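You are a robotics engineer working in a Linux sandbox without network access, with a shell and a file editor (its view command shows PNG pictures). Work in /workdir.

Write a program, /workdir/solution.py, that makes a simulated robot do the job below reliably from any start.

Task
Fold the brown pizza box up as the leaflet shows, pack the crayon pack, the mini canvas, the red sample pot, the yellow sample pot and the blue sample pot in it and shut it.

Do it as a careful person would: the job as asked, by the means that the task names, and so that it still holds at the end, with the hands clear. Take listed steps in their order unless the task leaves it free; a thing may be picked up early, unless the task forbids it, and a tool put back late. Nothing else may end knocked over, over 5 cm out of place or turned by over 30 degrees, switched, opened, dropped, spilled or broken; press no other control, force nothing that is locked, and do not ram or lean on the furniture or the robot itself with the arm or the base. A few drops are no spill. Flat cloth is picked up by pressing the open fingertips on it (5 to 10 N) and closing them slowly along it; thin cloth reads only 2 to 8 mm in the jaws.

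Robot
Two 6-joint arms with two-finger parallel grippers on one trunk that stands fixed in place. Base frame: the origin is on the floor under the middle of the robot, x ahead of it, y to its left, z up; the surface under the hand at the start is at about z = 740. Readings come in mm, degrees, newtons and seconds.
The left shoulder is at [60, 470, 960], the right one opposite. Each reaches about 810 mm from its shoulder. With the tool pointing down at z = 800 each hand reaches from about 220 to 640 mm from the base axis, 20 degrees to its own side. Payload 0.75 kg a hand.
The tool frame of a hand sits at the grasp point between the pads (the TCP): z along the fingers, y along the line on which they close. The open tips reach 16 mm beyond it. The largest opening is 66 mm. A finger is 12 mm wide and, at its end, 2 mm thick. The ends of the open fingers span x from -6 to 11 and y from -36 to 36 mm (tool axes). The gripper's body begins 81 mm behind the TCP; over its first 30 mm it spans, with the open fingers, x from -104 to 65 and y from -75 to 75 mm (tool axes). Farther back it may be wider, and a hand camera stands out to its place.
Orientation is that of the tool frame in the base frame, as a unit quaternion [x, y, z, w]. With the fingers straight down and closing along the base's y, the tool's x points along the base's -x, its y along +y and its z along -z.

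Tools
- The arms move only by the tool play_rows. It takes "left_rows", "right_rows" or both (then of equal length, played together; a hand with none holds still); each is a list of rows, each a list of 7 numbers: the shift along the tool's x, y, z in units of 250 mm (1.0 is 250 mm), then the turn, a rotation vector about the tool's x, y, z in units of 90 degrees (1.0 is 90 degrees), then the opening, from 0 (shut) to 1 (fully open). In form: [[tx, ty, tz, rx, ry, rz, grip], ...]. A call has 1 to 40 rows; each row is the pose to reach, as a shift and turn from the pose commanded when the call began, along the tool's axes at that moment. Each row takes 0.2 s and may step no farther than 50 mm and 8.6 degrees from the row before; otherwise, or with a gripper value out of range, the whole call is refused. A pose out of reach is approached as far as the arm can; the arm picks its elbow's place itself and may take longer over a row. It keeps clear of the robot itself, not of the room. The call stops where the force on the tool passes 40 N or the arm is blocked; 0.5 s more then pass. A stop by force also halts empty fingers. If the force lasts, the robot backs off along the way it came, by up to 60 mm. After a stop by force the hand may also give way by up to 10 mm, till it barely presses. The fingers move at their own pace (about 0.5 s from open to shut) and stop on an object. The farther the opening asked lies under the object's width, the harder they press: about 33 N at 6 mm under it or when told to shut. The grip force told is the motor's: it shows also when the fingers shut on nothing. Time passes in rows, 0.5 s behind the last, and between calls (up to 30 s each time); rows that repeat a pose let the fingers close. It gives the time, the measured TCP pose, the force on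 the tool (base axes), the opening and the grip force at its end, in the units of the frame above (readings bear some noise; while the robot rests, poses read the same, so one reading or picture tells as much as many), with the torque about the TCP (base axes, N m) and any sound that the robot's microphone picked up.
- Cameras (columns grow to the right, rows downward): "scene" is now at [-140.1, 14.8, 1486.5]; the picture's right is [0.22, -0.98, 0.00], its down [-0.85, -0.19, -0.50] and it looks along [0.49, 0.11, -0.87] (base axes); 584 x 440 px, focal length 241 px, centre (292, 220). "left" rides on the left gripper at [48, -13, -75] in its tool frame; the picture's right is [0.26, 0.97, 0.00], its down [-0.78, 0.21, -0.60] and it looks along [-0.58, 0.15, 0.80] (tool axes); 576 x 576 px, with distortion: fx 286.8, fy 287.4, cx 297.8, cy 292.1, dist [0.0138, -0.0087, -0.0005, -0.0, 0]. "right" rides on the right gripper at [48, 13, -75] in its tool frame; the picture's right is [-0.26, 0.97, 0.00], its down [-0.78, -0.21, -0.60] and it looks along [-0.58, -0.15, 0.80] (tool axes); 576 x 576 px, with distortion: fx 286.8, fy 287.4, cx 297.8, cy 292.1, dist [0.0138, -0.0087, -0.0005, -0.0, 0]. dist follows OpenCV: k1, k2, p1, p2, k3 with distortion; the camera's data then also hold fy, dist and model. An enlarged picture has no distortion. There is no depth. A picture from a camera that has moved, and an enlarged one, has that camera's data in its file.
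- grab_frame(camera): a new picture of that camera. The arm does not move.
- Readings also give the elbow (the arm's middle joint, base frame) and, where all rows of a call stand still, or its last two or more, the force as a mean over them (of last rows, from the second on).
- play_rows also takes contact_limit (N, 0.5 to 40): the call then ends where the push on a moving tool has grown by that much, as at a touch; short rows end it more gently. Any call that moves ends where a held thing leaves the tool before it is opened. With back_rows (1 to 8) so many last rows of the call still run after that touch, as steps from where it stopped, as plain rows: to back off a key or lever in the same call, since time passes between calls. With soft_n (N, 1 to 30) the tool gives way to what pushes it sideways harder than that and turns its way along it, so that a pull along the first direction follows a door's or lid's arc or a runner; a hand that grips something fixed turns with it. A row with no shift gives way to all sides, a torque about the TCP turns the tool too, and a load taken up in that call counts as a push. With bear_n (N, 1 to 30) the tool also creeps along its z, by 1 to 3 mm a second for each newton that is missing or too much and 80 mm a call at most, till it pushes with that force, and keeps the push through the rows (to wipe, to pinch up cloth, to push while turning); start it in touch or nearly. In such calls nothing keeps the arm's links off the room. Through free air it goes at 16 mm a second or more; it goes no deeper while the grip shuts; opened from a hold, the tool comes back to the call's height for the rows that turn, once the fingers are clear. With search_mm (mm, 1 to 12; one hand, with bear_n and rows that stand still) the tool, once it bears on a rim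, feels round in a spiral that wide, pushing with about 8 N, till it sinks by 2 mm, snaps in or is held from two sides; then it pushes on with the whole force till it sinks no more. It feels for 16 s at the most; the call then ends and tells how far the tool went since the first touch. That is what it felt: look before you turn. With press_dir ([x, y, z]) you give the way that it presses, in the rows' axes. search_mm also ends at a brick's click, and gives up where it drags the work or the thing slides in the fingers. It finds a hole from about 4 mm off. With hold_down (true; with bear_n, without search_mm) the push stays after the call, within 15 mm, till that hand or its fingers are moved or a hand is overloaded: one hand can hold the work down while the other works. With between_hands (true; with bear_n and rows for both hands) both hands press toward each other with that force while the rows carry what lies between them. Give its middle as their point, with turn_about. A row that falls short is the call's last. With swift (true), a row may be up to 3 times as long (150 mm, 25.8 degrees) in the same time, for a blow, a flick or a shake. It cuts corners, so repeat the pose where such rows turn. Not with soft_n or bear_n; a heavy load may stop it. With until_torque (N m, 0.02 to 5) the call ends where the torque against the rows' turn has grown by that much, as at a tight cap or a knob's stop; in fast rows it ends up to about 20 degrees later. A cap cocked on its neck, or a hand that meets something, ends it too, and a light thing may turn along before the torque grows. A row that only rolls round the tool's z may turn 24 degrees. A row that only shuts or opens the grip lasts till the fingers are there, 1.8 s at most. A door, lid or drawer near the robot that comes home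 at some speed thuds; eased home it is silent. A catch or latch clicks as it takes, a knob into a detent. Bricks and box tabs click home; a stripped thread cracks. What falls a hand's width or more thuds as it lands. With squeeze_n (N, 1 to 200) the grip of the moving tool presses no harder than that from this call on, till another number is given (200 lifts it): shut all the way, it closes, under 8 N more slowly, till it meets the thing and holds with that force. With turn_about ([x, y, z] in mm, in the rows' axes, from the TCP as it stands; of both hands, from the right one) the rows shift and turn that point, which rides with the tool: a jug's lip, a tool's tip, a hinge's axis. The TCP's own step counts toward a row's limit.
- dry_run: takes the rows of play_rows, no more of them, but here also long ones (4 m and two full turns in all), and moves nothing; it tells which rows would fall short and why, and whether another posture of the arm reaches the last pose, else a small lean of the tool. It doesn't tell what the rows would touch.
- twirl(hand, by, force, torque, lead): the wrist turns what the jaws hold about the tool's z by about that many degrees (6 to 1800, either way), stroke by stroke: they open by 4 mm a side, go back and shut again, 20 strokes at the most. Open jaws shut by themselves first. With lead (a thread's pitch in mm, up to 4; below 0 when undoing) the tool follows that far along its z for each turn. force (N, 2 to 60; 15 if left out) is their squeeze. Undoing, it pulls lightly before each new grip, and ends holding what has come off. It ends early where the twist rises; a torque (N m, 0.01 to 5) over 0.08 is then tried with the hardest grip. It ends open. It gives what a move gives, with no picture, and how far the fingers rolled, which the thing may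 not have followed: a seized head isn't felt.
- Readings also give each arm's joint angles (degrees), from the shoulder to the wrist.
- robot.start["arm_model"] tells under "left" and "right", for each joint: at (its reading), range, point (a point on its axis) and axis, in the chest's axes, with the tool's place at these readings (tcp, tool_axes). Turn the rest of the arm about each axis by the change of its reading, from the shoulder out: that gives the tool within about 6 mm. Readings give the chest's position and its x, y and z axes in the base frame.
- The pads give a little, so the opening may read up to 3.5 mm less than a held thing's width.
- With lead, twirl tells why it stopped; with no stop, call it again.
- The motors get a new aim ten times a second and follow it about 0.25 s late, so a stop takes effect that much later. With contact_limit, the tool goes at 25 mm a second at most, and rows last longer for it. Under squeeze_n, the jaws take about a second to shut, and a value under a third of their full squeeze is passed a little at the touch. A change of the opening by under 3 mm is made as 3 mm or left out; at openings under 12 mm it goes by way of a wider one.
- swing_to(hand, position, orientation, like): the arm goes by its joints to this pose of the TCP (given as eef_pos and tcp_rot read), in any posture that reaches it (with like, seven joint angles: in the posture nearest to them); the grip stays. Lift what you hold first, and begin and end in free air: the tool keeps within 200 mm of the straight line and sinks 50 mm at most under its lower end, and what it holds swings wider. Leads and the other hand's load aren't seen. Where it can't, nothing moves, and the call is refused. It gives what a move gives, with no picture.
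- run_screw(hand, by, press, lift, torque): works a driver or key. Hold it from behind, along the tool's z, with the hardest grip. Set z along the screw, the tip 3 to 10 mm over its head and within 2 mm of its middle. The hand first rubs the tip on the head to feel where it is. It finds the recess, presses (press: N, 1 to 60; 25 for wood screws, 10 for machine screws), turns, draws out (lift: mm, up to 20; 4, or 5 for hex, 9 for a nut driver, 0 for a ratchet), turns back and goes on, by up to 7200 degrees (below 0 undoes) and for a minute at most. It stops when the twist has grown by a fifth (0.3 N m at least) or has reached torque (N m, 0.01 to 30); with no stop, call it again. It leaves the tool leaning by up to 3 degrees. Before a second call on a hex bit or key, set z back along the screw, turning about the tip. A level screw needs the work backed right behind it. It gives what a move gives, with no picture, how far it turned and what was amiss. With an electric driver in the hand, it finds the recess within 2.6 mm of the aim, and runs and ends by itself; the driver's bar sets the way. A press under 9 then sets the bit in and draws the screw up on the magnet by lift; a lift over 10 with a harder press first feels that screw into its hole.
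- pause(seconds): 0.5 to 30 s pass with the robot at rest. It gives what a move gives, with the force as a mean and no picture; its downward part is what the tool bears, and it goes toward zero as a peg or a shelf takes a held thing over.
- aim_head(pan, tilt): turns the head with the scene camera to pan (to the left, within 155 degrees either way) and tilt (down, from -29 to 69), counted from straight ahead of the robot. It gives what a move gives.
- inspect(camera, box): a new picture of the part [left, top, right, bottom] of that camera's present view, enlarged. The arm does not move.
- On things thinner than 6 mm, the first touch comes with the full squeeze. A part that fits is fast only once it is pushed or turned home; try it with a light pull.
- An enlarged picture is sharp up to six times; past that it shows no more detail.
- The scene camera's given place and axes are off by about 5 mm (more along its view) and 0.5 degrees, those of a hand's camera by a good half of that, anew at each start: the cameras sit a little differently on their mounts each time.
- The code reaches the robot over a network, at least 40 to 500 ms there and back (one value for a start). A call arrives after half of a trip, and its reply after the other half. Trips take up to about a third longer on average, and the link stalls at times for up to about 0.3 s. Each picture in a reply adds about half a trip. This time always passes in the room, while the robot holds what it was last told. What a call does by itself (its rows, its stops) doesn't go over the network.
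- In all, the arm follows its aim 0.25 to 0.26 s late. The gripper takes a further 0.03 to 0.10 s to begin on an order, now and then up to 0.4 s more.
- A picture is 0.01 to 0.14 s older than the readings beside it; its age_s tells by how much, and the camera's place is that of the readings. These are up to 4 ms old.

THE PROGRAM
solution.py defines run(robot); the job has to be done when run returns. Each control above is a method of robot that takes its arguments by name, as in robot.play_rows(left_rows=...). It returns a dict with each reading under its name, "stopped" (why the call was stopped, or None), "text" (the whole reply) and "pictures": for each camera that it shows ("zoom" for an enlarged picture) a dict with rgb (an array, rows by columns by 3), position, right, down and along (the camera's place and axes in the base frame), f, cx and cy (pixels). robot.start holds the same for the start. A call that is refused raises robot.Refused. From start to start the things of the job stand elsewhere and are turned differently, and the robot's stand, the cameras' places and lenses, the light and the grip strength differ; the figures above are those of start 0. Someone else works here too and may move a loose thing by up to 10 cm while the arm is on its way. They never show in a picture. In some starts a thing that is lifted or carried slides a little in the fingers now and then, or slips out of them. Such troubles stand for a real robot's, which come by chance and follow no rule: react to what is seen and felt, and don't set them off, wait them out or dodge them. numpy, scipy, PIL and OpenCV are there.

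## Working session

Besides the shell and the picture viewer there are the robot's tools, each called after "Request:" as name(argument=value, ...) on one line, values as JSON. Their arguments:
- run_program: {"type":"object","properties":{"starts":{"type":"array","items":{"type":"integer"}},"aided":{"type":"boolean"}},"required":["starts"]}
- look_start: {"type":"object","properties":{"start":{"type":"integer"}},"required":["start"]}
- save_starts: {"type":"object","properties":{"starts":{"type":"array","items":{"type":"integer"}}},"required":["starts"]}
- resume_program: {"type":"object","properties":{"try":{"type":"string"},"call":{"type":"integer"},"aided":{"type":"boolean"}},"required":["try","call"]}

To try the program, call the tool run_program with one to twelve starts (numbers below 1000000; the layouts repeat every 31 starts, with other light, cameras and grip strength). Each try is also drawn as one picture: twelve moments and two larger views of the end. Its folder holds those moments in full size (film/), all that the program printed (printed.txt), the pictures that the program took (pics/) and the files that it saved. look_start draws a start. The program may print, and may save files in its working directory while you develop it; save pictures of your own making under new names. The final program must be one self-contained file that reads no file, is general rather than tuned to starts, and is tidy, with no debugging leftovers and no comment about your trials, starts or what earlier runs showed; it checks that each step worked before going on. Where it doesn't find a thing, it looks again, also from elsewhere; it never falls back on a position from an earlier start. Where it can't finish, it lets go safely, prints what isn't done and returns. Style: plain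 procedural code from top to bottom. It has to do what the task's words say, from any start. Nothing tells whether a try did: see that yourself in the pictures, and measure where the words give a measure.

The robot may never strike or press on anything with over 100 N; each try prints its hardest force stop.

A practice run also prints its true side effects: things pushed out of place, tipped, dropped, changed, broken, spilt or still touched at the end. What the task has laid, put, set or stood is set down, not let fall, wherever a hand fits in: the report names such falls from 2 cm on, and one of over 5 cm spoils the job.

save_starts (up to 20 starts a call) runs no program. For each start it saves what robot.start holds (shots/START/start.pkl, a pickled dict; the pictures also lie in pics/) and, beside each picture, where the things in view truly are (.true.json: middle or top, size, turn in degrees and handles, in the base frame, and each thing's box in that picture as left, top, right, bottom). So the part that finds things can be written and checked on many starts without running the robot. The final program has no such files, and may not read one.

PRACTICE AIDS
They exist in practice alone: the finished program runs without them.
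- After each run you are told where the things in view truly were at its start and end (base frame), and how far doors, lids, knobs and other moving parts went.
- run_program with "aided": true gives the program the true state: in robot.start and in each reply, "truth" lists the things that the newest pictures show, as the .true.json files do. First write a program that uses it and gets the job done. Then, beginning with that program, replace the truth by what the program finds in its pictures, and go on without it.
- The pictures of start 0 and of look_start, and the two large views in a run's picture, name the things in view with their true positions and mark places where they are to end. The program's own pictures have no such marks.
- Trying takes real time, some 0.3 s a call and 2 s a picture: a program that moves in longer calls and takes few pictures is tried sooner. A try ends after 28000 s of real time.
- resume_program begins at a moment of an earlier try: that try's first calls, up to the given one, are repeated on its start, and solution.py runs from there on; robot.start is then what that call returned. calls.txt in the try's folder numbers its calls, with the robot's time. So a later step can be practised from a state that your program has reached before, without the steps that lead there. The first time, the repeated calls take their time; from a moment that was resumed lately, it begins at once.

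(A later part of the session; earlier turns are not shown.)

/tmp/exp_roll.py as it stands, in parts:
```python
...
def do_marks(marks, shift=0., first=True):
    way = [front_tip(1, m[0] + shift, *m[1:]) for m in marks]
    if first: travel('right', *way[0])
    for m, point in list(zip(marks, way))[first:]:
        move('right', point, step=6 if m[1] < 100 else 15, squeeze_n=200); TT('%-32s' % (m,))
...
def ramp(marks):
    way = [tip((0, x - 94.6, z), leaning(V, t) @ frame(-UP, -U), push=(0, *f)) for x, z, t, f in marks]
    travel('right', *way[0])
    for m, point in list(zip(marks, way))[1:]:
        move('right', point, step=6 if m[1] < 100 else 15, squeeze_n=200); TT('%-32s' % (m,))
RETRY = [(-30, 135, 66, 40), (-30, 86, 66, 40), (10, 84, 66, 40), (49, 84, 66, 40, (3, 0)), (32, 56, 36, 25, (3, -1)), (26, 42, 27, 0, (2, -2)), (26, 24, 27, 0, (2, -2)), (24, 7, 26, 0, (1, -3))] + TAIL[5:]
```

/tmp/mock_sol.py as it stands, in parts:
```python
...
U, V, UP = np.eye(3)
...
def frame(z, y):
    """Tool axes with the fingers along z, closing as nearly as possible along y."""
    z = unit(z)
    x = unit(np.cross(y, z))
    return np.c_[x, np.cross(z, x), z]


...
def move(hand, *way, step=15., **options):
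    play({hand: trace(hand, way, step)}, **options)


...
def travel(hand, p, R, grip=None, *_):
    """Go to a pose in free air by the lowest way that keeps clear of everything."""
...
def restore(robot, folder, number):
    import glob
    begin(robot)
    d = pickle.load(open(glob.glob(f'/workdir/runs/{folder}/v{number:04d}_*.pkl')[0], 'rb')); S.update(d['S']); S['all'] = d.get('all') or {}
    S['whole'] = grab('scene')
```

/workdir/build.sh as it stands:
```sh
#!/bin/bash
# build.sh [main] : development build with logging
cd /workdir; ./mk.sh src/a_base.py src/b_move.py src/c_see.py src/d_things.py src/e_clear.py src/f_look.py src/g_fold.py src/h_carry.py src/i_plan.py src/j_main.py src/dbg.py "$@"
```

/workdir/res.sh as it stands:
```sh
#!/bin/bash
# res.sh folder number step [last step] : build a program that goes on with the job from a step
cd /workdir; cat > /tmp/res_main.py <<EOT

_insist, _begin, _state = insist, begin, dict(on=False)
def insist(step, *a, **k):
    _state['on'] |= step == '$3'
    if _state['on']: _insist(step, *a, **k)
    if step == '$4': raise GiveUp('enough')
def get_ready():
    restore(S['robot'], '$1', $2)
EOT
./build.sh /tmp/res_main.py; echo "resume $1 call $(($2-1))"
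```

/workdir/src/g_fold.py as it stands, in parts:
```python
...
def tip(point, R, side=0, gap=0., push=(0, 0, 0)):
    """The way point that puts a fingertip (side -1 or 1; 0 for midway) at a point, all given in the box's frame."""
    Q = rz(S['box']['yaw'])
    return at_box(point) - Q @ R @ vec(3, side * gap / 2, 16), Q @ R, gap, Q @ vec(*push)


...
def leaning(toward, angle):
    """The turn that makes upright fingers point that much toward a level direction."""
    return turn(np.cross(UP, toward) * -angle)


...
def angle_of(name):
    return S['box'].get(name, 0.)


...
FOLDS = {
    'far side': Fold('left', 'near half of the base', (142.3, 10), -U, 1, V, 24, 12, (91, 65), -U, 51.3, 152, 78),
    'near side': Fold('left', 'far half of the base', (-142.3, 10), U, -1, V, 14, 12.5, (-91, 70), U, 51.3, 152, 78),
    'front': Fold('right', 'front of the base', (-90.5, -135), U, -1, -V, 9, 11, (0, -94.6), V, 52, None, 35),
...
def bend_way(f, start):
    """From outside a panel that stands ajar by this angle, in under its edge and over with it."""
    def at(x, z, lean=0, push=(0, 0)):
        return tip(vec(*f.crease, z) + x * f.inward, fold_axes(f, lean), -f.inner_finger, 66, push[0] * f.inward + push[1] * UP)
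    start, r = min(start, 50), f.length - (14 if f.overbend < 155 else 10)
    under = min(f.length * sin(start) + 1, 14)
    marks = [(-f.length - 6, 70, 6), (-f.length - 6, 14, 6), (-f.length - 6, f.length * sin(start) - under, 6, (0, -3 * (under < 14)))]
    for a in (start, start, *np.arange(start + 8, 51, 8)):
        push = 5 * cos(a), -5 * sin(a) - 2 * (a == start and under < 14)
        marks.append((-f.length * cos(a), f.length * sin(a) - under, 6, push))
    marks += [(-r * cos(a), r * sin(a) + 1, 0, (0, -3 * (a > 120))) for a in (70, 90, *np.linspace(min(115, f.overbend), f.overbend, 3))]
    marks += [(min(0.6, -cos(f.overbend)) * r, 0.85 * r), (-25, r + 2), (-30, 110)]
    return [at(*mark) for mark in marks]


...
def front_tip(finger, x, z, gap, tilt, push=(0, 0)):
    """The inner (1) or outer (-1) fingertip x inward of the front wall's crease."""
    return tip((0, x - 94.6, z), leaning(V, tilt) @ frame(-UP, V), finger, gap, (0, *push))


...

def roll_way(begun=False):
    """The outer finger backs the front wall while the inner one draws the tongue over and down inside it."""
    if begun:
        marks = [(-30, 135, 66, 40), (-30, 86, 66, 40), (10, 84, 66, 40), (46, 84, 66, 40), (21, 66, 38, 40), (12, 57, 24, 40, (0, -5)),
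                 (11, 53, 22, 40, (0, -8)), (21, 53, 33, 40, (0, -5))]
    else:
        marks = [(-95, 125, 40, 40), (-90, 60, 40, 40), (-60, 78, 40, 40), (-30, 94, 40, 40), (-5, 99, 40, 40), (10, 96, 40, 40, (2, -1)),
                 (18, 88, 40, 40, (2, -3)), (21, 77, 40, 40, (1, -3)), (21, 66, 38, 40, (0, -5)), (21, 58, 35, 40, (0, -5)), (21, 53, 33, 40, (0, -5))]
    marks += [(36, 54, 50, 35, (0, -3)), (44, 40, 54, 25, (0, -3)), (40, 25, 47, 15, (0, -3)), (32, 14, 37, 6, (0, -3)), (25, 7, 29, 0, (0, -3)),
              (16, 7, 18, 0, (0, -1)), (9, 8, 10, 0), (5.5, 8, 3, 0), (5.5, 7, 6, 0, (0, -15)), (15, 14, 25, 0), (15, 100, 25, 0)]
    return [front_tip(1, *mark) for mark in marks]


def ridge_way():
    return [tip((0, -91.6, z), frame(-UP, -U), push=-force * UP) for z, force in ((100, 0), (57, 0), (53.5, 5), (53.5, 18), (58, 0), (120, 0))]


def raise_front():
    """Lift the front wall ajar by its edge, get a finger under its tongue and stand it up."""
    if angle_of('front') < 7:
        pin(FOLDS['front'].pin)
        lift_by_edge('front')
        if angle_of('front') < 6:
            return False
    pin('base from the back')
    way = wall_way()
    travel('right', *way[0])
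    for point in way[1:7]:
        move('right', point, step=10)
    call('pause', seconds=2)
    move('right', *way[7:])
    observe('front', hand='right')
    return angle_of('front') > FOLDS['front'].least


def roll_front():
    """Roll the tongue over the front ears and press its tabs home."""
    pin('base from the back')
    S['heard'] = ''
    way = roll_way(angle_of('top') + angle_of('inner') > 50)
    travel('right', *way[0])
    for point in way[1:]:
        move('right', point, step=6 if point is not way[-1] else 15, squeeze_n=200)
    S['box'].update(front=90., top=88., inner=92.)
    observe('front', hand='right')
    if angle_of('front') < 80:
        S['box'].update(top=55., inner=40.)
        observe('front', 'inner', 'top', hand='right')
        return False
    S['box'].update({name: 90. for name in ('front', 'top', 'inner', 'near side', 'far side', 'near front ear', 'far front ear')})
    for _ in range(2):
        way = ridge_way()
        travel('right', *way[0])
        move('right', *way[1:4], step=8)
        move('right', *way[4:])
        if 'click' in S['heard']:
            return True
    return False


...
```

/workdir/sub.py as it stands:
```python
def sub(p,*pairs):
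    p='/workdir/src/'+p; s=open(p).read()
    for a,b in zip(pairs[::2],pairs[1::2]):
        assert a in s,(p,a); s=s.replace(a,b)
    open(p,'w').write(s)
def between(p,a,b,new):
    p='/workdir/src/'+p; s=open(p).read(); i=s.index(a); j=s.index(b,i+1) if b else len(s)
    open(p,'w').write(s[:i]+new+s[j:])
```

Request:
resume_program(try="089_start105", call=334, aided=true)

```text
start 105: the program ran to its end; ended at 799 s after 25 calls; force stops 0; side effects: kit box is still touched; picture: runs/094_start105/film.png
truly, at the start (base frame, mm): brown pizza box middle [358.0, 145.0, 741.0], turned -6.0 degrees; crayon pack middle [374.0, -122.0, 748.0], turned -33.0 degrees; brown pizza box inside top [358.0, 146.0, 742.0], turned -6.0 degrees; mini canvas middle [273.0, -142.0, 748.0], turned -172.0 degrees; red sample pot middle [516.0, -117.0, 749.0], turned -3.0 degrees; yellow sample pot middle [545.0, -58.0, 749.0], turned 169.0 degrees; blue sample pot middle [635.0, -87.0, 749.0], turned 155.0 degrees; brown pizza box front wall middle [346.0, 25.0, 741.0], turned to -0.0 degrees (shut 90.0, open 0.0); brown pizza box left side middle [242.0, 157.0, 741.0], turned to 0.0 degrees (shut 90.0, open 0.0); brown pizza box wall top middle [343.0, -4.0, 741.0], turned to -0.0 degrees (shut 90.0, open 0.0); brown pizza box left front ear middle [229.0, 36.0, 741.0], turned to -0.0 degrees (shut 90.0, open 0.0); brown pizza box inner wall middle [340.0, -31.0, 741.0], turned to -0.0 degrees (shut 90.0, open 0.0); brown pizza box right side middle [475.0, 132.0, 741.0], turned to 0.0 degrees (shut 90.0, open 0.0); brown pizza box right front ear middle [462.0, 12.0, 741.0], turned to -0.0 degrees (shut 90.0, open 0.0); brown pizza box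 back wall middle [371.0, 265.0, 741.0], turned to -0.0 degrees (shut 90.0, open 0.0); brown pizza box left back ear middle [255.0, 276.0, 741.0], turned to 0.0 degrees (shut 90.0, open 0.0)
truly, at the end (base frame, mm): brown pizza box middle [388.0, 86.0, 741.0], turned 2.0 degrees; crayon pack middle [528.0, -191.0, 748.0], turned -89.0 degrees; brown pizza box inside top [388.0, 87.0, 742.0], turned 2.0 degrees; mini canvas middle [289.0, -193.0, 748.0], turned 90.0 degrees; red sample pot middle [516.0, -117.0, 749.0], turned -3.0 degrees; yellow sample pot middle [545.0, -58.0, 749.0], turned 169.0 degrees; blue sample pot middle [635.0, -87.0, 749.0], turned 155.0 degrees; brown pizza box inner wall middle [393.0, -16.0, 796.0], turned to 68.8 degrees (shut 90.0, open 0.0); brown pizza box back wall middle [384.0, 206.0, 741.0], turned to 0.2 degrees (shut 90.0, open 0.0); brown pizza box left back ear middle [320.0, 176.0, 768.0], turned to 89.4 degrees (shut 90.0, open 0.0); brown pizza box right back ear middle [449.0, 182.0, 768.0], turned to 87.8 degrees (shut 90.0, open 0.0); brown pizza box wall top middle [394.0, -41.0, 785.0], turned to 38.7 degrees (shut 90.0, open 0.0); brown pizza box front wall middle [393.0, -25.0, 762.0], turned to 52.2 degrees (shut 90.0, open 0.0); brown pizza box right front ear middle [456.0, -5.0, 768.0], turned to 88.1 degrees (shut 90.0, open 0.0); brown pizza box right side middle [481.0, 90.0, 767.0], turned to 86.5 degrees (shut 90.0, open 0.0); brown pizza box left side middle [296.0, 82.0, 767.0], turned to 87.4 degrees (shut 90.0, open 0.0)
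truly, parts that move: brown pizza box front wall turns from 90 (shut) to 0 (open) degrees: -0 at the start, -0 to 90.1 on the way, 52.2 at the end; brown pizza box left side turns from 90 (shut) to 0 (open) degrees: 0 at the start, 0 to 87.4 on the way, 87.4 at the end; brown pizza box wall top turns from 90 (shut) to 0 (open) degrees: -0 at the start, -0 to 63.5 on the way, 38.7 at the end; brown pizza box left front ear turns from 90 (shut) to 0 (open) degrees: -0 at the start, -0 to 90.9 on the way, 89.6 at the end; brown pizza box inner wall turns from 90 (shut) to 0 (open) degrees: -0 at the start, -0 to 116.6 on the way, 68.8 at the end; brown pizza box right side turns from 90 (shut) to 0 (open) degrees: 0 at the start, 0 to 90.4 on the way, 86.5 at the end; brown pizza box right front ear turns from 90 (shut) to 0 (open) degrees: -0 at the start, -0 to 91 on the way, 88.1 at the end; brown pizza box back wall turns from 90 (shut) to 0 (open) degrees: -0 at the start, -0 to 0.2 on the way, 0.2 at the end
 (3, -15))            fr 60.4 top 44.3 in 71.8 | ears 88 89 sides 87.3 90.3 | inner (3.9 55.0) outer (3.9 55.0) F [-1.3 10.2] 
(3, 53, 0, (2, -22))             fr 60.6 top 41.3 in 75.1 | ears 89 89 sides 87.3 90.4 | inner (4.4 53.0) outer (4.4 53.0) F [-2.7 17.4] 
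(3, 53, -10, (2, -22))           fr 60.8 top 40.1 in 76.3 | ears 89 89 sides 87.3 90.4 | inner (5.2 53.9) outer (5.2 53.9) F [-0.2 19.0] 
(-10, 62, 0, (0, 0))             fr 52.2 top 38.7 in 64.8 | ears 88 88 sides 87.3 86.5 | inner (-10.9 61.6) outer (-10.9 61.6) F [6.2 -0.3] 
(-40, 110, 0, (0, 0))            fr 52.2 top 38.7 in 64.8 | ears 88 88 sides 87.4 86.5 | inner (-41.3 111.9) outer (-41.3 111.9) F [-1.0 -0.9] 
(-30, 86, 66, 40)                fr 52.2 top 38.7 in 64.7 | ears 88 88 sides 87.3 86.5 | inner (-31.5 87.3) outer (-82.4 45.0) F [-0.9 -1.0] 
(10, 84, 66, 40)                 fr 52.2 top 38.7 in 64.7 | ears 88 88 sides 87.3 86.5 | inner (9.0 85.3) outer (-41.8 43.0) F [-1.2 -0.3] 
(49, 84, 66, 40, (3, 0))         fr 89.7 top 38.6 in 64.6 | ears 90 90 sides 87.3 86.4 | inner (50.1 87.7) outer (-0.5 45.1) F [-3.6 -0.8] 
(32, 56, 36, 25, (3, -1))        fr 89.3 top 38.2 in 64.4 | ears 90 90 sides 87.3 86.4 | inner (32.3 57.8) outer (-0.7 42.5) F [-5.1 -1.2] 
(26, 42, 27, 0, (2, -2))         fr 89.1 top 45.1 in 77.4 | ears 90 90 sides 87.3 86.4 | inner (26.8 43.4) outer (-0.9 43.4) F [-6.7 -0.8] 
(26, 24, 27, 0, (2, -2))         fr 89.8 top 52.9 in 92.8 | ears 91 91 sides 87.3 87.1 | inner (26.8 25.2) outer (-0.1 25.2) F [-2.7 -0.8] 
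(24, 7, 26, 0, (1, -3))          fr 89.1 top 56.2 in 102.9 | ears 90 90 sides 87.3 87.6 | inner (23.3 5.6) outer (-2.7 5.7) F [-4.7 -0.4] 
(16, 7, 18, 0, (0, -1))          fr 89.5 top 58.1 in 110.6 | ears 90 90 sides 87.3 87.8 | inner (15.5 5.8) outer (-2.7 5.8) F [-1.6 -0.7] 
(9, 8, 10, 0)                    fr 90.0 top 62.8 in 115.0 | ears 90 90 sides 87.3 88.4 | inner (8.3 4.7) outer (-2.1 4.8) F [7.5 0.3] 
(5.5, 8, 3, 0)                   fr 90.1 top 63.4 in 116.6 | ears 90 90 sides 87.3 88.5 | inner (6.0 4.7) outer (0.4 4.7) F [7.6 -0.2] 
(5.5, 7, 6, 0, (0, -15))         fr 90.1 top 63.5 in 116.5 | ears 90 90 sides 87.3 88.4 | inner (5.6 1.6) outer (-1.7 1.6) F [2.3 6.9] 
(15, 14, 25, 0)                  fr 89.3 top 57.7 in 109.0 | ears 90 90 sides 87.3 88.4 | inner (15.1 13.5) outer (-9.8 13.6) F [-2.2 -0.5] 
(15, 100, 25, 0)                 fr 52.2 top 38.7 in 68.8 | ears 90 88 sides 87.4 86.5 | inner (13.8 101.7) outer (-10.8 101.8) F [-4.4 -2.0]
```

```bash
cd /workdir; head -7 $(ls -d runs/*_start105 | tail -1)/printed.txt
```

```text
(-52, 34, 35, (0, 0))            fr 52.2 top 38.7 in 64.7 | ears 89 88 sides 87.3 86.5 | inner (-52.7 35.5) outer (-52.7 35.5) F [1.6 0.0] 
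(-8, 42, 35, (0, 0))             fr 82.8 top 38.7 in 64.7 | ears 89 89 sides 87.3 86.5 | inner (-10.5 41.8) outer (-10.5 41.8) F [-1.8 -0.3] 
(-7, 56, 35, (0, 0))             fr 75.8 top 38.7 in 64.5 | ears 89 88 sides 87.3 86.4 | inner (-8.2 58.4) outer (-8.2 58.4) F [0.2 0.1] 
(3, 57, 35, (2, 0))              fr 64.1 top 39.3 in 65.1 | ears 89 88 sides 87.3 86.4 | inner (4.7 61.5) outer (4.7 61.5) F [1.1 -0.7] 
(3, 53, 20, (3, -15))            fr 60.4 top 44.3 in 71.8 | ears 88 89 sides 87.3 90.3 | inner (3.9 55.0) outer (3.9 55.0) F [-1.3 10.2] 
(3, 53, 0, (2, -22))             fr 60.6 top 41.3 in 75.1 | ears 89 89 sides 87.3 90.4 | inner (4.4 53.0) outer (4.4 53.0) F [-2.7 17.4] 
(3, 53, -10, (2, -22))           fr 60.8 top 40.1 in 76.3 | ears 89 89 sides 87.3 90.4 | inner (5.2 53.9) outer (5.2 53.9) F [-0.2 19.0] 
```

```bash
cd /workdir; cat > /tmp/exp1.py <<'E'
def run(robot):
    restore(robot, '089_start105', 335)
    ramp([(-60,110,35,(0,0)), (-52,34,35,(0,0)), (-8,42,35,(0,0)), (-7,55,35,(0,0)), (-2,54,35,(0,-2)), (4,54,35,(1,-4)), (3,53,20,(3,-15)), (3,53,0,(2,-22)), (3,53,-10,(2,-22)), (-10,62,0,(0,0)), (-40,110,0,(0,0))])
    do_marks(RETRY)
E
./build.sh /tmp/exp_roll.py /tmp/exp1.py
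```

```text
(no output)
```

Request:
resume_program(try="089_start105", call=334, aided=true)

```text
start 105: the program crashed; ended at 789 s after 22 calls; force stops 1, the hardest at 50 N; side effects: kit box is still touched; kit box front is still touched; kit box roll is still touched; picture: runs/095_start105/film.png
truly, at the start (base frame, mm): brown pizza box middle [358.0, 145.0, 741.0], turned -6.0 degrees; crayon pack middle [374.0, -122.0, 748.0], turned -33.0 degrees; brown pizza box inside top [358.0, 146.0, 742.0], turned -6.0 degrees; mini canvas middle [273.0, -142.0, 748.0], turned -172.0 degrees; red sample pot middle [516.0, -117.0, 749.0], turned -3.0 degrees; yellow sample pot middle [545.0, -58.0, 749.0], turned 169.0 degrees; blue sample pot middle [635.0, -87.0, 749.0], turned 155.0 degrees; brown pizza box front wall middle [346.0, 25.0, 741.0], turned to -0.0 degrees (shut 90.0, open 0.0); brown pizza box left side middle [242.0, 157.0, 741.0], turned to 0.0 degrees (shut 90.0, open 0.0); brown pizza box wall top middle [343.0, -4.0, 741.0], turned to -0.0 degrees (shut 90.0, open 0.0); brown pizza box left front ear middle [229.0, 36.0, 741.0], turned to -0.0 degrees (shut 90.0, open 0.0); brown pizza box inner wall middle [340.0, -31.0, 741.0], turned to -0.0 degrees (shut 90.0, open 0.0); brown pizza box right side middle [475.0, 132.0, 741.0], turned to 0.0 degrees (shut 90.0, open 0.0); brown pizza box right front ear middle [462.0, 12.0, 741.0], turned to -0.0 degrees (shut 90.0, open 0.0); brown pizza box back wall middle [371.0, 265.0, 741.0], turned to -0.0 degrees (shut 90.0, open 0.0); brown pizza box left back ear middle [255.0, 276.0, 741.0], turned to 0.0 degrees (shut 90.0, open 0.0)
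truly, at the end (base frame, mm): brown pizza box middle [390.0, 88.0, 741.0], turned 3.0 degrees; crayon pack middle [528.0, -191.0, 748.0], turned -89.0 degrees; brown pizza box inside top [390.0, 89.0, 742.0], turned 3.0 degrees; mini canvas middle [289.0, -193.0, 748.0], turned 90.0 degrees; red sample pot middle [516.0, -117.0, 749.0], turned -3.0 degrees; yellow sample pot middle [545.0, -58.0, 749.0], turned 169.0 degrees; blue sample pot middle [635.0, -87.0, 749.0], turned 155.0 degrees; brown pizza box wall top middle [394.0, -7.0, 795.0], turned to 45.5 degrees (shut 90.0, open 0.0); brown pizza box inner wall middle [393.0, 20.0, 792.0], turned to 55.7 degrees (shut 90.0, open 0.0); brown pizza box front wall middle [395.0, -8.0, 767.0], turned to 88.2 degrees (shut 90.0, open 0.0); brown pizza box back wall middle [384.0, 208.0, 741.0], turned to 0.1 degrees (shut 90.0, open 0.0); brown pizza box left back ear middle [321.0, 177.0, 768.0], turned to 89.4 degrees (shut 90.0, open 0.0); brown pizza box right back ear middle [450.0, 184.0, 768.0], turned to 87.8 degrees (shut 90.0, open 0.0); brown pizza box right front ear middle [458.0, -2.0, 769.0], turned to 89.4 degrees (shut 90.0, open 0.0); brown pizza box left front ear middle [331.0, -8.0, 768.0], turned to 89.4 degrees (shut 90.0, open 0.0); brown pizza box right side middle [483.0, 92.0, 767.0], turned to 86.1 degrees (shut 90.0, open 0.0)
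truly, parts that move: brown pizza box front wall turns from 90 (shut) to 0 (open) degrees: -0 at the start, -0 to 91 on the way, 88.2 at the end; brown pizza box left side turns from 90 (shut) to 0 (open) degrees: 0 at the start, 0 to 87.4 on the way, 87.3 at the end; brown pizza box wall top turns from 90 (shut) to 0 (open) degrees: -0 at the start, -0 to 97 on the way, 45.5 at the end; brown pizza box left front ear turns from 90 (shut) to 0 (open) degrees: -0 at the start, -0 to 104.9 on the way, 89.4 at the end; brown pizza box inner wall turns from 90 (shut) to 0 (open) degrees: -0 at the start, -0 to 64.7 on the way, 55.7 at the end; brown pizza box right side turns from 90 (shut) to 0 (open) degrees: 0 at the start, 0 to 89.9 on the way, 86.1 at the end; brown pizza box right front ear turns from 90 (shut) to 0 (open) degrees: -0 at the start, -0 to 101.7 on the way, 89.4 at the end; brown pizza box back wall turns from 90 (shut) to 0 (open) degrees: -0 at the start, -0 to 0.2 on the way, 0.1 at the end
rs 90 91 sides 87.3 87.1 | inner (3.3 55.6) outer (3.3 55.6) F [-0.1 12.6] 
(3, 53, 0, (2, -22))             fr 88.5 top 90.2 in 57.4 | ears 90 90 sides 87.3 89.3 | inner (4.1 53.7) outer (4.1 53.7) F [7.0 20.5] 
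(3, 53, -10, (2, -22))           fr 88.9 top 97.0 in 56.6 | ears 90 90 sides 87.3 89.9 | inner (5.0 53.0) outer (5.0 53.0) F [-2.0 16.3] 
(-10, 62, 0, (0, 0))             fr 52.2 top 52.2 in 52.6 | ears 88 88 sides 87.3 86.5 | inner (-12.1 64.2) outer (-12.1 64.2) F [-4.1 -1.0] 
(-40, 110, 0, (0, 0))            fr 52.2 top 52.2 in 52.6 | ears 88 88 sides 87.4 86.5 | inner (-41.3 111.4) outer (-41.3 111.4) F [2.8 0.2] 
(-30, 86, 66, 40)                fr 52.2 top 52.1 in 52.6 | ears 88 88 sides 87.3 86.5 | inner (-30.9 87.2) outer (-81.7 44.9) F [0.2 -0.8] 
(10, 84, 66, 40)                 fr 52.2 top 52.1 in 52.6 | ears 88 88 sides 87.3 86.5 | inner (9.2 86.5) outer (-41.5 44.2) F [-1.1 -0.4] 
(49, 84, 66, 40, (3, 0))         fr 90.5 top 50.6 in 52.6 | ears 92 92 sides 87.3 86.4 | inner (51.0 96.2) outer (0.9 53.2) F [-3.6 1.4] 
(32, 56, 36, 25, (3, -1))        fr 90.9 top 48.2 in 52.6 | ears 103 100 sides 87.3 86.3 | inner (34.9 68.5) outer (1.8 52.5) F [-5.0 8.2] 
(26, 42, 27, 0, (2, -2))         fr 90.6 top 48.1 in 52.6 | ears 93 92 sides 87.3 86.3 | inner (29.7 52.6) outer (1.7 52.3) F [-6.1 3.0] 
(26, 24, 27, 0, (2, -2))         fr 91.0 top 46.4 in 52.8 | ears 105 102 sides 87.3 86.1 | inner (30.8 52.2) outer (2.8 51.7) F [-19.6 19.7] 
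Traceback (most recent call last):
  File "solution.py", line 2349, in run
    do_marks(RETRY)
    ~~~~~~~~^^^^^^^
  File "solution.py", line 2335, in do_marks
    move('right', point, step=6 if m[1] < 100 else 15, squeeze_n=200); TT('%-32s' % (m,))
    ~~~~^^^^^^^^^^^^^^^^^^^^^^^^^^^^^^^^^^^^^^^^^^^^^^^^^^^^^^^^^^^^^
  File "solution.py", line 312, in move
    play({hand: trace(hand, way, step)}, **options)
    ~~~~^^^^^^^^^^^^^^^^^^^^^^^^^^^^^^^^^^^^^^^^^^^
  File "solution.py", line 2315, in play
    try: _play(tracks, *a, **k)
         ~~~~~^^^^^^^^^^^^^^^^^
  File "solution.py", line 308, in play
    raise Hitch(why)
<run_path>.Hitch: stopped in row 3 (right hand): the force on the tool passed its limit at 50 N (the readings are from after the stop); the commanded pose is now the measured one
```

```bash
cd /workdir; head -7 $(ls -d runs/*_start105 | tail -1)/printed.txt
```

```text
(-52, 34, 35, (0, 0))            fr 52.2 top 38.7 in 64.7 | ears 89 88 sides 87.3 86.5 | inner (-54.1 35.2) outer (-54.1 35.2) F [-0.8 0.4] 
(-8, 42, 35, (0, 0))             fr 83.1 top 38.7 in 64.7 | ears 89 89 sides 87.3 86.5 | inner (-10.3 42.5) outer (-10.3 42.5) F [-1.7 -0.3] 
(-7, 55, 35, (0, 0))             fr 78.6 top 38.7 in 64.6 | ears 89 88 sides 87.3 86.4 | inner (-8.6 56.6) outer (-8.6 56.6) F [-0.7 -0.5] 
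(-2, 54, 35, (0, -2))            fr 83.4 top 38.7 in 64.6 | ears 89 89 sides 87.3 86.4 | inner (-3.7 57.0) outer (-3.7 57.0) F [-1.0 0.7] 
(4, 54, 35, (1, -4))             fr 89.9 top 42.6 in 64.6 | ears 90 91 sides 87.3 86.4 | inner (2.8 57.1) outer (2.8 57.1) F [-2.6 5.4] 
(3, 53, 20, (3, -15))            fr 88.7 top 64.1 in 62.0 | ears 90 91 sides 87.3 87.1 | inner (3.3 55.6) outer (3.3 55.6) F [-0.1 12.6] 
(3, 53, 0, (2, -22))             fr 88.5 top 90.2 in 57.4 | ears 90 90 sides 87.3 89.3 | inner (4.1 53.7) outer (4.1 53.7) F [7.0 20.5] 
```

```bash
cd /workdir; cat > /tmp/ed.py <<'E'
exec(open('/workdir/sub.py').read())
between('g_fold.py', "def roll_way(begun=False):", "def raise_front():", '''def roll_way(begun=False):
    """The outer finger backs the front wall while the inner one draws the tongue over and down inside it. A straight
    tongue is pressed close to the wall on its way, so that it is the wall's top that folds first."""
    if begun:
        marks = [(-30, 135, 66, 40), (-30, 79, 66, 40), (10, 77, 66, 40), (48, 76, 66, 40, (2, -2)), (32, 52, 36, 25, (2, -2)),
                 (26, 40, 27, 0, (2, -2)), (26, 24, 27, 0, (2, -2)), (24, 7, 26, 0, (1, -3))]
    else:
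        marks = [(-95, 125, 40, 40), (-90, 60, 40, 40), (-60, 78, 40, 40), (-30, 94, 40, 40), (-5, 99, 40, 40), (10, 96, 40, 40, (2, -1)),
                 (18, 88, 40, 40, (2, -3)), (21, 77, 40, 40, (1, -3)), (21, 66, 38, 40, (0, -5)), (20, 57, 34, 40, (0, -5)),
                 (16, 53, 28, 40, (0, -7)), (12, 53, 22, 40, (0, -10)), (14, 54, 24, 40, (0, -4)), (21, 53, 33, 40, (0, -4)),
                 (36, 54, 50, 35, (0, -3)), (44, 40, 54, 25, (0, -3)), (40, 25, 47, 15, (0, -3)), (32, 14, 37, 6, (0, -3)), (25, 7, 29, 0, (0, -3))]
    marks += [(16, 7, 18, 0, (0, -1)), (9, 8, 10, 0), (5.5, 8, 3, 0), (5.5, 7, 6, 0, (0, -15)), (15, 14, 25, 0), (15, 100, 25, 0)]
    return [front_tip(1, *mark) for mark in marks]


def ridge_tip(x, z, tilt=0, inward=0, down=0):
    """The shut fingers' ends, lying across the top of the front wall."""
    return tip((0, x - 94.6, z), leaning(V, tilt) @ frame(-UP, -U), push=(0, inward, -down))


def ridge_way():
    return [ridge_tip(3, z, down=force) for z, force in ((100, 0), (57, 0), (53.5, 5), (53.5, 18), (58, 0), (120, 0))]


def crease_way():
    """Push a wall up whose roll has sprung open, and press its top flat."""
    return [ridge_tip(*mark) for mark in ((-60, 110, 35), (-52, 34, 35), (-8, 42, 35), (-7, 55, 35), (-2, 54, 35, 0, 2), (4, 54, 35, 1, 4),
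                                          (3, 53, 20, 3, 15), (3, 53, 0, 2, 22), (3, 53, -10, 2, 22), (-10, 62), (-40, 110))]


''')
sub('g_fold.py', '''    way = roll_way(angle_of('top') + angle_of('inner') > 50)
    travel('right', *way[0])
    for point in way[1:]:
        move('right', point, step=6 if point is not way[-1] else 15, squeeze_n=200)
''', '''    for way in (crease_way(), roll_way(True)) if angle_of('top') + angle_of('inner') > 60 else (roll_way(),):
        travel('right', *way[0])
        for point in way[1:]:
            move('right', point, step=6 if point is not way[-1] else 15, squeeze_n=200)
''', "(91, 65), -U, 51.3, 152, 78)", "(91, 65), -U, 51.3, 156, 82)", "(-91, 70), U, 51.3, 152, 78)", "(-91, 70), U, 51.3, 156, 82)",
"(14 if f.overbend < 155 else 10)", "(14 if f.overbend < 160 else 10)")
E
cat sub.py; python3 /tmp/ed.py; grep -n "roll_way\|ridge_way" src/*.py; ./res.sh 089_start105 335 roll roll
```

```text
def sub(p,*pairs):
    p='/workdir/src/'+p; s=open(p).read()
    for a,b in zip(pairs[::2],pairs[1::2]):
        assert a in s,(p,a); s=s.replace(a,b)
    open(p,'w').write(s)
def between(p,a,b,new):
    p='/workdir/src/'+p; s=open(p).read(); i=s.index(a); j=s.index(b,i+1) if b else len(s)
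    open(p,'w').write(s[:i]+new+s[j:])
src/g_fold.py:231:def roll_way(begun=False):
src/g_fold.py:251:def ridge_way():
src/g_fold.py:283:    for way in (crease_way(), roll_way(True)) if angle_of('top') + angle_of('inner') > 60 else (roll_way(),):
src/g_fold.py:295:        way = ridge_way()
src/i_plan.py:30:        return dict(pinned('base from the back'), right=roll_way() + ridge_way())
resume 089_start105 call 334
```

```bash
cd /workdir; cat src/i_plan.py
```

```text
# ---------------------------------------------------------------- where the box should lie for each step

STEPS = ('far side', 'near side', *EARS, 'front', 'roll', 'far wing', 'near wing', 'flap', 'back', 'pack', 'lid')
PLACES = np.arange(280, 501, 5.), np.arange(-80, 201, 5.), np.arange(-16, 17, 4.)
MOVE_COST, COST_PER = 1.5, vec(0.004, 0.004, 0.02)


def box_place():
    return vec(*[S['box'][k] for k in POSE])


def is_at(place):
    return abs((place - box_place()) * [1, 1, 2.5]).max() < 3.5


def ways_of(step):
    """The poses of each hand that bound the reach and the room that a step takes."""
    def pinned(name):
        return {PINS[name][0]: pin_way(name)}
    if step == 'front':
        return dict(left=pin_way('front of the base') + pin_way('base from the back'), right=edge_way(FOLDS[step]) + wall_way())
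    if step in FOLDS:
        way = bend_way(FOLDS[step], 0)
        return dict(pinned(FOLDS[step].pin), left=edge_way(FOLDS[step]) + way[:3] + way[-4:])
    if step in EARS:
        return dict(pinned(EAR_PIN[EARS[step][1]]), **{HANDS[EARS[step][1] < 0]: ear_way(step)})
    if step == 'roll':
        return dict(pinned('base from the back'), right=roll_way() + ridge_way())
    if step == 'back':
        return dict(right=front_grip_way(), left=[wing_grip(0, 50, 80), wing_grip(0, 50), wing_grip(70, 0), behind(-300, 20)])
    if step == 'pack':
        return dict(right=[tip((*SPOTS[name], 70), leaning(V + U * 0.7, 16 * is_round(name)) @ frame(-UP, V), 0, 50) for name in SPOTS])
    return dict(right=backstop_way() + [raised(cage(23, 214, 27), 60)] + tuck_way(), left=[behind(-300, 50), under_lid(86), on_lid(67, 85)])


def card_before(step):
    """The card's panels in the box's frame as they stand when a step begins."""
    done = STEPS[:STEPS.index(step)]
    box = {name: 90. for name in done + ('top', 'inner') * ('roll' in done) if name in PANELS}
    box.update({name: 40. for name in ('front', 'back') if name in done[-2:] and 'roll' not in done[-1:]})
    return [shape - TABLE * UP for shape in card_shapes(dict(box, x=0., y=0., yaw=0.))]


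def footprint(shapes):
    """The distance from the shapes, on a grid in the box's frame with 2 mm cells."""
    mask = np.ones((500, 600), np.uint8)
    for shape in shapes:
        cv2.fillConvexPoly(mask, cv2.convexHull(np.round(shape[:, 1::-1] / 2 + 250).astype(np.int32)), 0)
    return 2 * cv2.distanceTransform(mask, cv2.DIST_L2, 5)


@functools.lru_cache(None)
def demands_of(step):
    """What a step takes, in the box's frame: the places of the wrists, of the hands and of the card, the points
    that need the table under them, and the footprints of the card and of all that comes low over the table."""
    ways, card = ways_of(step), card_before(step)
    wrists = []
    for hand, way in ways.items():
        for p, R, _, *push in way:
            wrist = p - HAND * R[:, 2]
            wrists.append((hand, in_box(wrist), norm(wrist - shoulder(hand)) + reach_left(hand, p, R, -push[0][2] if push else 0)))
    hands = [in_box(hand_points(*point[:3])) for way in ways.values() for point in way]
    low = [points[points[:, 2] < 26] for points in hands if points[:, 2].min() < 26]
    hands = np.concatenate(hands)
    bearing = np.r_[hands[hands[:, 2] < 3], block((-60, 60), (-92 if step in ('roll', 'back', 'lid') else -45, 60), (0,))]
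    return dict(wrists=wrists, hands=hands, card=np.concatenate(card), bearing=bearing, sliding=footprint(card), working=footprint(card + low))


def margins(step, places):
    """How much a step has to spare, in reach and in room, with the box at each of these places."""
    need, facing, result = demands_of(step), rz(S['leaflet'][2])[:, 0], np.zeros(len(places))
    for yaw in np.unique(places[:, 2]):
        Q, at = rz(yaw), places[places[:, 2] == yaw] * [1, 1, 0] + TABLE * UP
        spare = [reach - norm(at + Q @ wrist - shoulder(hand), axis=1) for hand, wrist, reach in need['wrists']]
        solid = np.r_[need['hands'], need['card']] @ Q.T
        solid = solid[solid[:, 2] < LEAFLET['size'][2]]
        spare.append((vec(*S['leaflet'][:2], TABLE) - at) @ facing - (solid @ facing - LEAFLET['lean'] * solid[:, 2]).max() - 5)
        spare.append(at[:, 0] + (need['hands'][need['hands'][:, 2] < DECK[1] - TABLE + 10] @ Q[0]).min() - DECK[0] - S['shy'])
        spare += [at[:, k] + (need['bearing'] @ Q[k]).min() - S['table'][k] - 4 for k in (0, 1)]
        result[places[:, 2] == yaw] = np.min(spare, 0)
    return result


def joints_allow(step):
    return all(joint_room(inverse(hand, p, R)) > 4 for hand, way in ways_of(step).items() for p, R, *_ in way)


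def distance_from(distances, places, points):
    """How far each point lies from a footprint, for each of the box's places."""
    x, y = points[:, 0] - places[:, :1], points[:, 1] - places[:, 1:2]
    c, s = cos(places[:, 2:]), sin(places[:, 2:])
    u, v = np.round([c * x + s * y, c * y - s * x]).astype(int) // 2 + 250
    return distances[np.clip(u, 0, 499), np.clip(v, 0, 599)]


def plan_places(step, shunned=None):
    """The box's place for this step (away from a shunned one) and for each later step, with as few and as short moves as may be."""
    places = np.r_[[box_place()], block(*PLACES)]
    steps, to_go, onward = STEPS[STEPS.index(step):], [], 0.
    loose = np.reshape([S['things'][name] for name in loose_things()], (-1, 3))

    def cost_of_move(start):
        return MOVE_COST + abs(places - start) @ COST_PER
    for later in steps[::-1]:
        spare = margins(later, places)
        cost = np.where(spare < 0, 4 - spare, 0) + 0.005 * np.clip(12 - spare, 0, 12) ** 2 + 0.0005 * (places[:, 2] + 6) ** 2
        cost[0] = (4 - spare[0]) * (spare[0] < 0) + 9 * (not joints_allow(later))
        cost += 0.15 * (distance_from(demands_of(later)['working'], places, loose) < 30).sum(1)
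        cost += 0.01 * np.maximum(0, S['table'][1] + 70 - places[:, 1] - demands_of(later)['card'][:, 1].min())
        if later == step and shunned is not None:
            cost += 4 * (abs((places - shunned) * [1, 1, 3]).max(1) < 18)
        to_go.insert(0, cost + onward)
        moved = to_go[0][1:].reshape([len(axis) for axis in PLACES])
        for axis, rate in zip(PLACES, COST_PER):
            moved = (moved[..., None] + rate * abs(axis[:, None] - axis)[:, None, None]).min(0)
        onward = np.minimum(to_go[0], np.r_[(to_go[0] + cost_of_move(places[0])).min(), MOVE_COST + moved.ravel()])
    chosen, at = [], 0
    for costs in to_go:
        moved = costs + cost_of_move(places[at])
        at = at if costs[at] <= moved.min() else moved.argmin()
        chosen.append(places[at])
    log('plan', step, box_place(), *[(s, p, round(margins(s, p[None])[0])) for s, p, o in zip(steps, chosen, [box_place()] + chosen) if (p != o).any()], 'least', round(min(margins(s, p[None])[0] for s, p in zip(steps, chosen))))
    return list(zip(steps, chosen))


def room_left_by(plan):
    """A function that gives how far points lie from where the box will slide and the fingers will work on it.
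    Points for the fingers that are to take a thing count only against the box as it will stand for packing."""
    areas, before = [], box_place()
    for step, place in plan:
        areas.append((demands_of(step)['working'], place[None]))
        if (place != before).any():
            areas.append((demands_of(step)['sliding'], np.linspace(before, place, 12)))
        before = place

    def room(points, fingers=None):
        result = np.min([distance_from(distances, places, points).min(0) for distances, places in areas], 0)
        if fingers is not None:
            result = np.minimum(result, distance_from(demands_of('pack')['sliding'], before[None], fingers).min() + 6)
        return result
    return room


def in_the_way(room):
    return [name for name in loose_things() if room(outline_of(name, S['things'][name])).min() < 6]


def free_fingers(name, room):
    """Move the neighbour that most hems a thing in."""
    fingers = fingers_at(name, S['things'][name])
    gaps = {other: distance_to(other, S['things'][other], fingers).min() for other in loose_things() if other != name}
    return any(move_aside(other, room) for other in sorted(gaps, key=gaps.get) if gaps[other] < 15)


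def give_way(name):
    """Slide the box away from a thing that it hems in."""
    box, shifts = S['box'], block(range(-60, 61, 20), range(-60, 61, 20), (0,))
    for shift in sorted(shifts, key=norm)[1:] if not can_grip(name, S['things'][name]) else ():
        place = box_place() + shift
        S['box'] = dict(box, **dict(zip(POSE, place)))
        card, base = np.concatenate(card_shapes(S['box'])), card_shapes(S['box'], ['base'])[0]
        helps = (off_leaflet(card).min() > 8 and on_table(base, -20) and base[:, 0].min() > DECK[0] + 10
                 and can_grip(name, S['things'][name], True))
        S['box'] = box
        if helps and not set(in_the_way(lambda points: distance_from(card_footprint(), place[None], points))) - {name}:
            return slide_box(place)
    return False


def card_footprint():
    return footprint([in_box(shape) for shape in card_shapes(S['box'])])


def dislodge(names, *rooms):
    """Move one of these things aside, or else what hems one in: a neighbour or the box."""
    return (any(move_aside(name, room) for room in rooms for name in names)
            or any(free_fingers(name, rooms[-1]) for name in names) or any(give_way(name) for name in names))


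def clear_away(plan):
    """Move the things that are in the way of the plan's first step aside, and before the box is first worked on or
    moved, those that will be in the way or hemmed in later. Gives whether the first step has room."""
    now, later = room_left_by(plan[:1]), room_left_by(plan)
    for _ in range(10):
        if not in_the_way(now) or not dislodge(in_the_way(now), later, now):
            break
    if plan[0][0] == STEPS[0] or not is_at(plan[0][1]):
        for name in THINGS:
            if name in loose_things() and later(outline_of(name, S['things'][name]), fingers_at(name, S['things'][name])).min() <= 6:
                move_aside(name, later)
    return not in_the_way(now)


def carried_to(place, point):
    """Where a pose comes to that goes along with the box to a place."""
    return rz(place[2]) @ in_box(point[0]) + [place[0], place[1], TABLE], rz(place[2] - S['box']['yaw']) @ point[1]


def next_stretch(rest):
    """The box's places along the next part of this much way, kept off the leaflet."""
    path = np.linspace(box_place(), box_place() + rest / max(1, abs(rest / [70, 70, 10]).max()), 10)
    for place in path[1:]:
        place[0] -= max(0, 5 - off_leaflet(np.concatenate(card_shapes(dict(S['box'], **dict(zip(POSE, place)))))).min())
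    return path


def box_slid_to(place):
    """Look at the box after it has been slid to about this place, and have what is packed go along."""
    yaw, packed = S['box']['yaw'], {name: in_box(vec(*S['things'][name][:2], TABLE)) for name in THINGS if is_packed(name)}
    S['box'].update(zip(POSE, place))
    observe()
    for name, at in packed.items():
        S['things'][name] = vec(*at_box(at)[:2], S['things'][name][2] + S['box']['yaw'] - yaw)


def pull(goal):
    """Slide the box to a place by its front wall. Gives False if the right hand does not reach so far."""
    poses = [carried_to(place, point) for place in (box_place(), goal) for point in front_grip_way()[:2]]
    if any(joint_room(inverse('right', *point)) < 4 or reach_left('right', *point) < -2 for point in poses):
        return False
    grip_front()
    for _ in range(5):
        if not is_at(goal):
            path = next_stretch(goal - box_place())
            move('right', *[carried_to(place, aim('right')) + (0, -3 * UP) for place in path[1:]], step=8)
            box_slid_to(path[-1])
    lift_off('right')
    box_slid_to(box_place())
    log('pulled', goal, box_place())
    return True


def drag(goal):
    """Slide the box to a place under the fingertips of both hands, or some of the way under the one that reaches it.
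    Gives False if neither does."""
    if angle_of('back') > 9:
        spots = dict(right=[(0, -20), *SPOTS.values()], left=[])
    else:
        spots = dict(right=[(0, -15)] if angle_of('front') > 3 else [(0, -60), (0, -175)], left=[(0, 230), (0, 170), (0, 120)])
        spots['left'] = sorted([spot for spot in spots['left'] if spot[1] - spots['right'][0][1] >= 180],
                               key=lambda spot: abs(norm(at_box((*spot, 0)) - shoulder('left')) - 520))

    def on_card(spot, place):
        return rz(place[2]) @ vec(*spot, 0) + [place[0], place[1], TABLE]
    holds = {}
    for hand in HANDS:
        park(hand)
    for hand in HANDS[::-1]:
        clearance = clearance_for(hand)
        for spot, tilt in itertools.product(spots[hand], TILTS[:4]):
            fit = [hold_of(yaw, tilt) for yaw in ALL_ROUND if room_at(hand, on_card(spot, goal), hold_of(yaw, tilt), -4, 0, off_fixtures) > 8]
            hold = best_hold(hand, on_card(spot, box_place()), fit, -4, 0, clearance, 10)
            if hold is not None:
                holds[hand] = spot, hold
                travel(hand, *grasp_pose(on_card(spot, box_place()), hold, 65, 0))
                break
    if not holds:
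        return False
    check_unmoved()
    start = box_place()
    play({hand: trace(hand, [grasp_pose(at_box((*spot, 0)), hold, z, 0) + (-f * UP,) for z, f in ((8, 0), (-4, 0), (-4, 6))], 8)
          for hand, (spot, hold) in holds.items()}, squeeze_n=200)
    level = {hand: np.clip(tip_now(hand, 0)[2] - 5, -7, 3) for hand in holds}
    for _ in range(7 if len(holds) > 1 else 1):
        rest, under = (goal - box_place()) * [1, 1, len(holds) - 1], {hand: tip_now(hand, 0) for hand in holds}
        if is_at(box_place() + rest) or any(norm(under[hand][:2] - holds[hand][0]) > 30 for hand in holds):
            break
        path, tracks = next_stretch(rest), {}
        for hand, (_, hold) in holds.items():
            tips = [on_card(under[hand][:2], place) for place in path]
            tracks[hand] = trace(hand, [grasp_pose(b - 5 * hold[:, 2], hold, level[hand], 0) + (3 * unit(b - a + 1e-6) - 8 * UP,)
                                        for a, b in zip(tips, tips[1:])])
        play(tracks)
        box_slid_to(path[-1])
    play({hand: trace(hand, [raised(pose(hand) + (0,), z) for z in (2, 70)], 12) for hand in holds})
    box_slid_to(box_place())
    log('dragged', {h: holds[h][0] for h in holds}, start, goal, box_place())
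    return True


def slide_box(goal):
    return angle_of('back') > 9 and pull(goal) or drag(goal)


def make_room(step, shunned=None):
    """Have the box where the step can be done, with nothing in the way."""
    for _ in range(8):
        refresh_things()
        plan = plan_places(step, shunned)
        goal = plan[0][1]
        if not clear_away(plan):
            goal = next((place for place in np.linspace(goal, box_place(), 12)[:-2] if not in_the_way(room_left_by([(step, place)]))), None)
            if goal is None:
                raise Hitch('things stay in the way of the box')
        elif is_at(goal):
            return
        if not slide_box(goal):
            if margins(step, box_place()[None])[0] < -5 or in_the_way(room_left_by([(step, box_place())])):
                raise Hitch('neither hand can slide the box')
            return
```

Request:
resume_program(try="089_start105", call=334, aided=true)

```text
start 105: the program ran to its end; ended at 972 s after 100 calls; force stops 1, the hardest at 40 N; side effects: none; picture: runs/096_start105/film.png
truly, at the start (base frame, mm): brown pizza box middle [358.0, 145.0, 741.0], turned -6.0 degrees; crayon pack middle [374.0, -122.0, 748.0], turned -33.0 degrees; brown pizza box inside top [358.0, 146.0, 742.0], turned -6.0 degrees; mini canvas middle [273.0, -142.0, 748.0], turned -172.0 degrees; red sample pot middle [516.0, -117.0, 749.0], turned -3.0 degrees; yellow sample pot middle [545.0, -58.0, 749.0], turned 169.0 degrees; blue sample pot middle [635.0, -87.0, 749.0], turned 155.0 degrees; brown pizza box front wall middle [346.0, 25.0, 741.0], turned to -0.0 degrees (shut 90.0, open 0.0); brown pizza box left side middle [242.0, 157.0, 741.0], turned to 0.0 degrees (shut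 90.0, open 0.0); brown pizza box wall top middle [343.0, -4.0, 741.0], turned to -0.0 degrees (shut 90.0, open 0.0); brown pizza box left front ear middle [229.0, 36.0, 741.0], turned to -0.0 degrees (shut 90.0, open 0.0); brown pizza box inner wall middle [340.0, -31.0, 741.0], turned to -0.0 degrees (shut 90.0, open 0.0); brown pizza box right side middle [475.0, 132.0, 741.0], turned to 0.0 degrees (shut 90.0, open 0.0); brown pizza box right front ear middle [462.0, 12.0, 741.0], turned to -0.0 degrees (shut 90.0, open 0.0); brown pizza box back wall middle [371.0, 265.0, 741.0], turned to -0.0 degrees (shut 90.0, open 0.0); brown pizza box left back ear middle [255.0, 276.0, 741.0], turned to 0.0 degrees (shut 90.0, open 0.0)
truly, at the end (base frame, mm): brown pizza box middle [388.0, 86.0, 741.0], turned 2.0 degrees; crayon pack middle [528.0, -191.0, 748.0], turned -89.0 degrees; brown pizza box inside top [388.0, 87.0, 742.0], turned 2.0 degrees; mini canvas middle [289.0, -193.0, 748.0], turned 90.0 degrees; red sample pot middle [516.0, -117.0, 749.0], turned -3.0 degrees; yellow sample pot middle [545.0, -58.0, 749.0], turned 169.0 degrees; blue sample pot middle [635.0, -87.0, 749.0], turned 155.0 degrees; brown pizza box wall top middle [392.0, -7.0, 793.0], turned to 89.2 degrees (shut 90.0, open 0.0); brown pizza box left back ear middle [321.0, 176.0, 767.0], turned to 89.2 degrees (shut 90.0, open 0.0); brown pizza box right back ear middle [448.0, 182.0, 767.0], turned to 87.6 degrees (shut 90.0, open 0.0); brown pizza box back wall middle [383.0, 206.0, 741.0], turned to 0.0 degrees (shut 90.0, open 0.0); brown pizza box inner wall middle [392.0, -4.0, 767.0], turned to 90.0 degrees (shut 90.0, open 0.0); brown pizza box front wall middle [392.0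, -9.0, 767.0], turned to 89.5 degrees (shut 90.0, open 0.0); brown pizza box left side middle [297.0, 82.0, 767.0], turned to 89.2 degrees (shut 90.0, open 0.0); brown pizza box right side middle [480.0, 90.0, 767.0], turned to 89.2 degrees (shut 90.0, open 0.0); brown pizza box right front ear middle [454.0, -4.0, 767.0], turned to 89.6 degrees (shut 90.0, open 0.0)
truly, parts that move: brown pizza box front wall turns from 90 (shut) to 0 (open) degrees: -0 at the start, -0 to 90.5 on the way, 89.5 at the end; brown pizza box left side turns from 90 (shut) to 0 (open) degrees: 0 at the start, 0 to 90 on the way, 89.2 at the end; brown pizza box wall top turns from 90 (shut) to 0 (open) degrees: -0 at the start, -0 to 98.1 on the way, 89.2 at the end; brown pizza box left front ear turns from 90 (shut) to 0 (open) degrees: -0 at the start, -0 to 90.3 on the way, 89 at the end; brown pizza box inner wall turns from 90 (shut) to 0 (open) degrees: -0 at the start, -0 to 111.9 on the way, 90 at the end; brown pizza box right side turns from 90 (shut) to 0 (open) degrees: 0 at the start, 0 to 90 on the way, 89.2 at the end; brown pizza box right front ear turns from 90 (shut) to 0 (open) degrees: -0 at the start, -0 to 92.4 on the way, 89.6 at the end; brown pizza box back wall turns from 90 (shut) to 0 (open) degrees: -0 at the start, -0 to 0.3 on the way, 0 at the end
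Not done: enough
```

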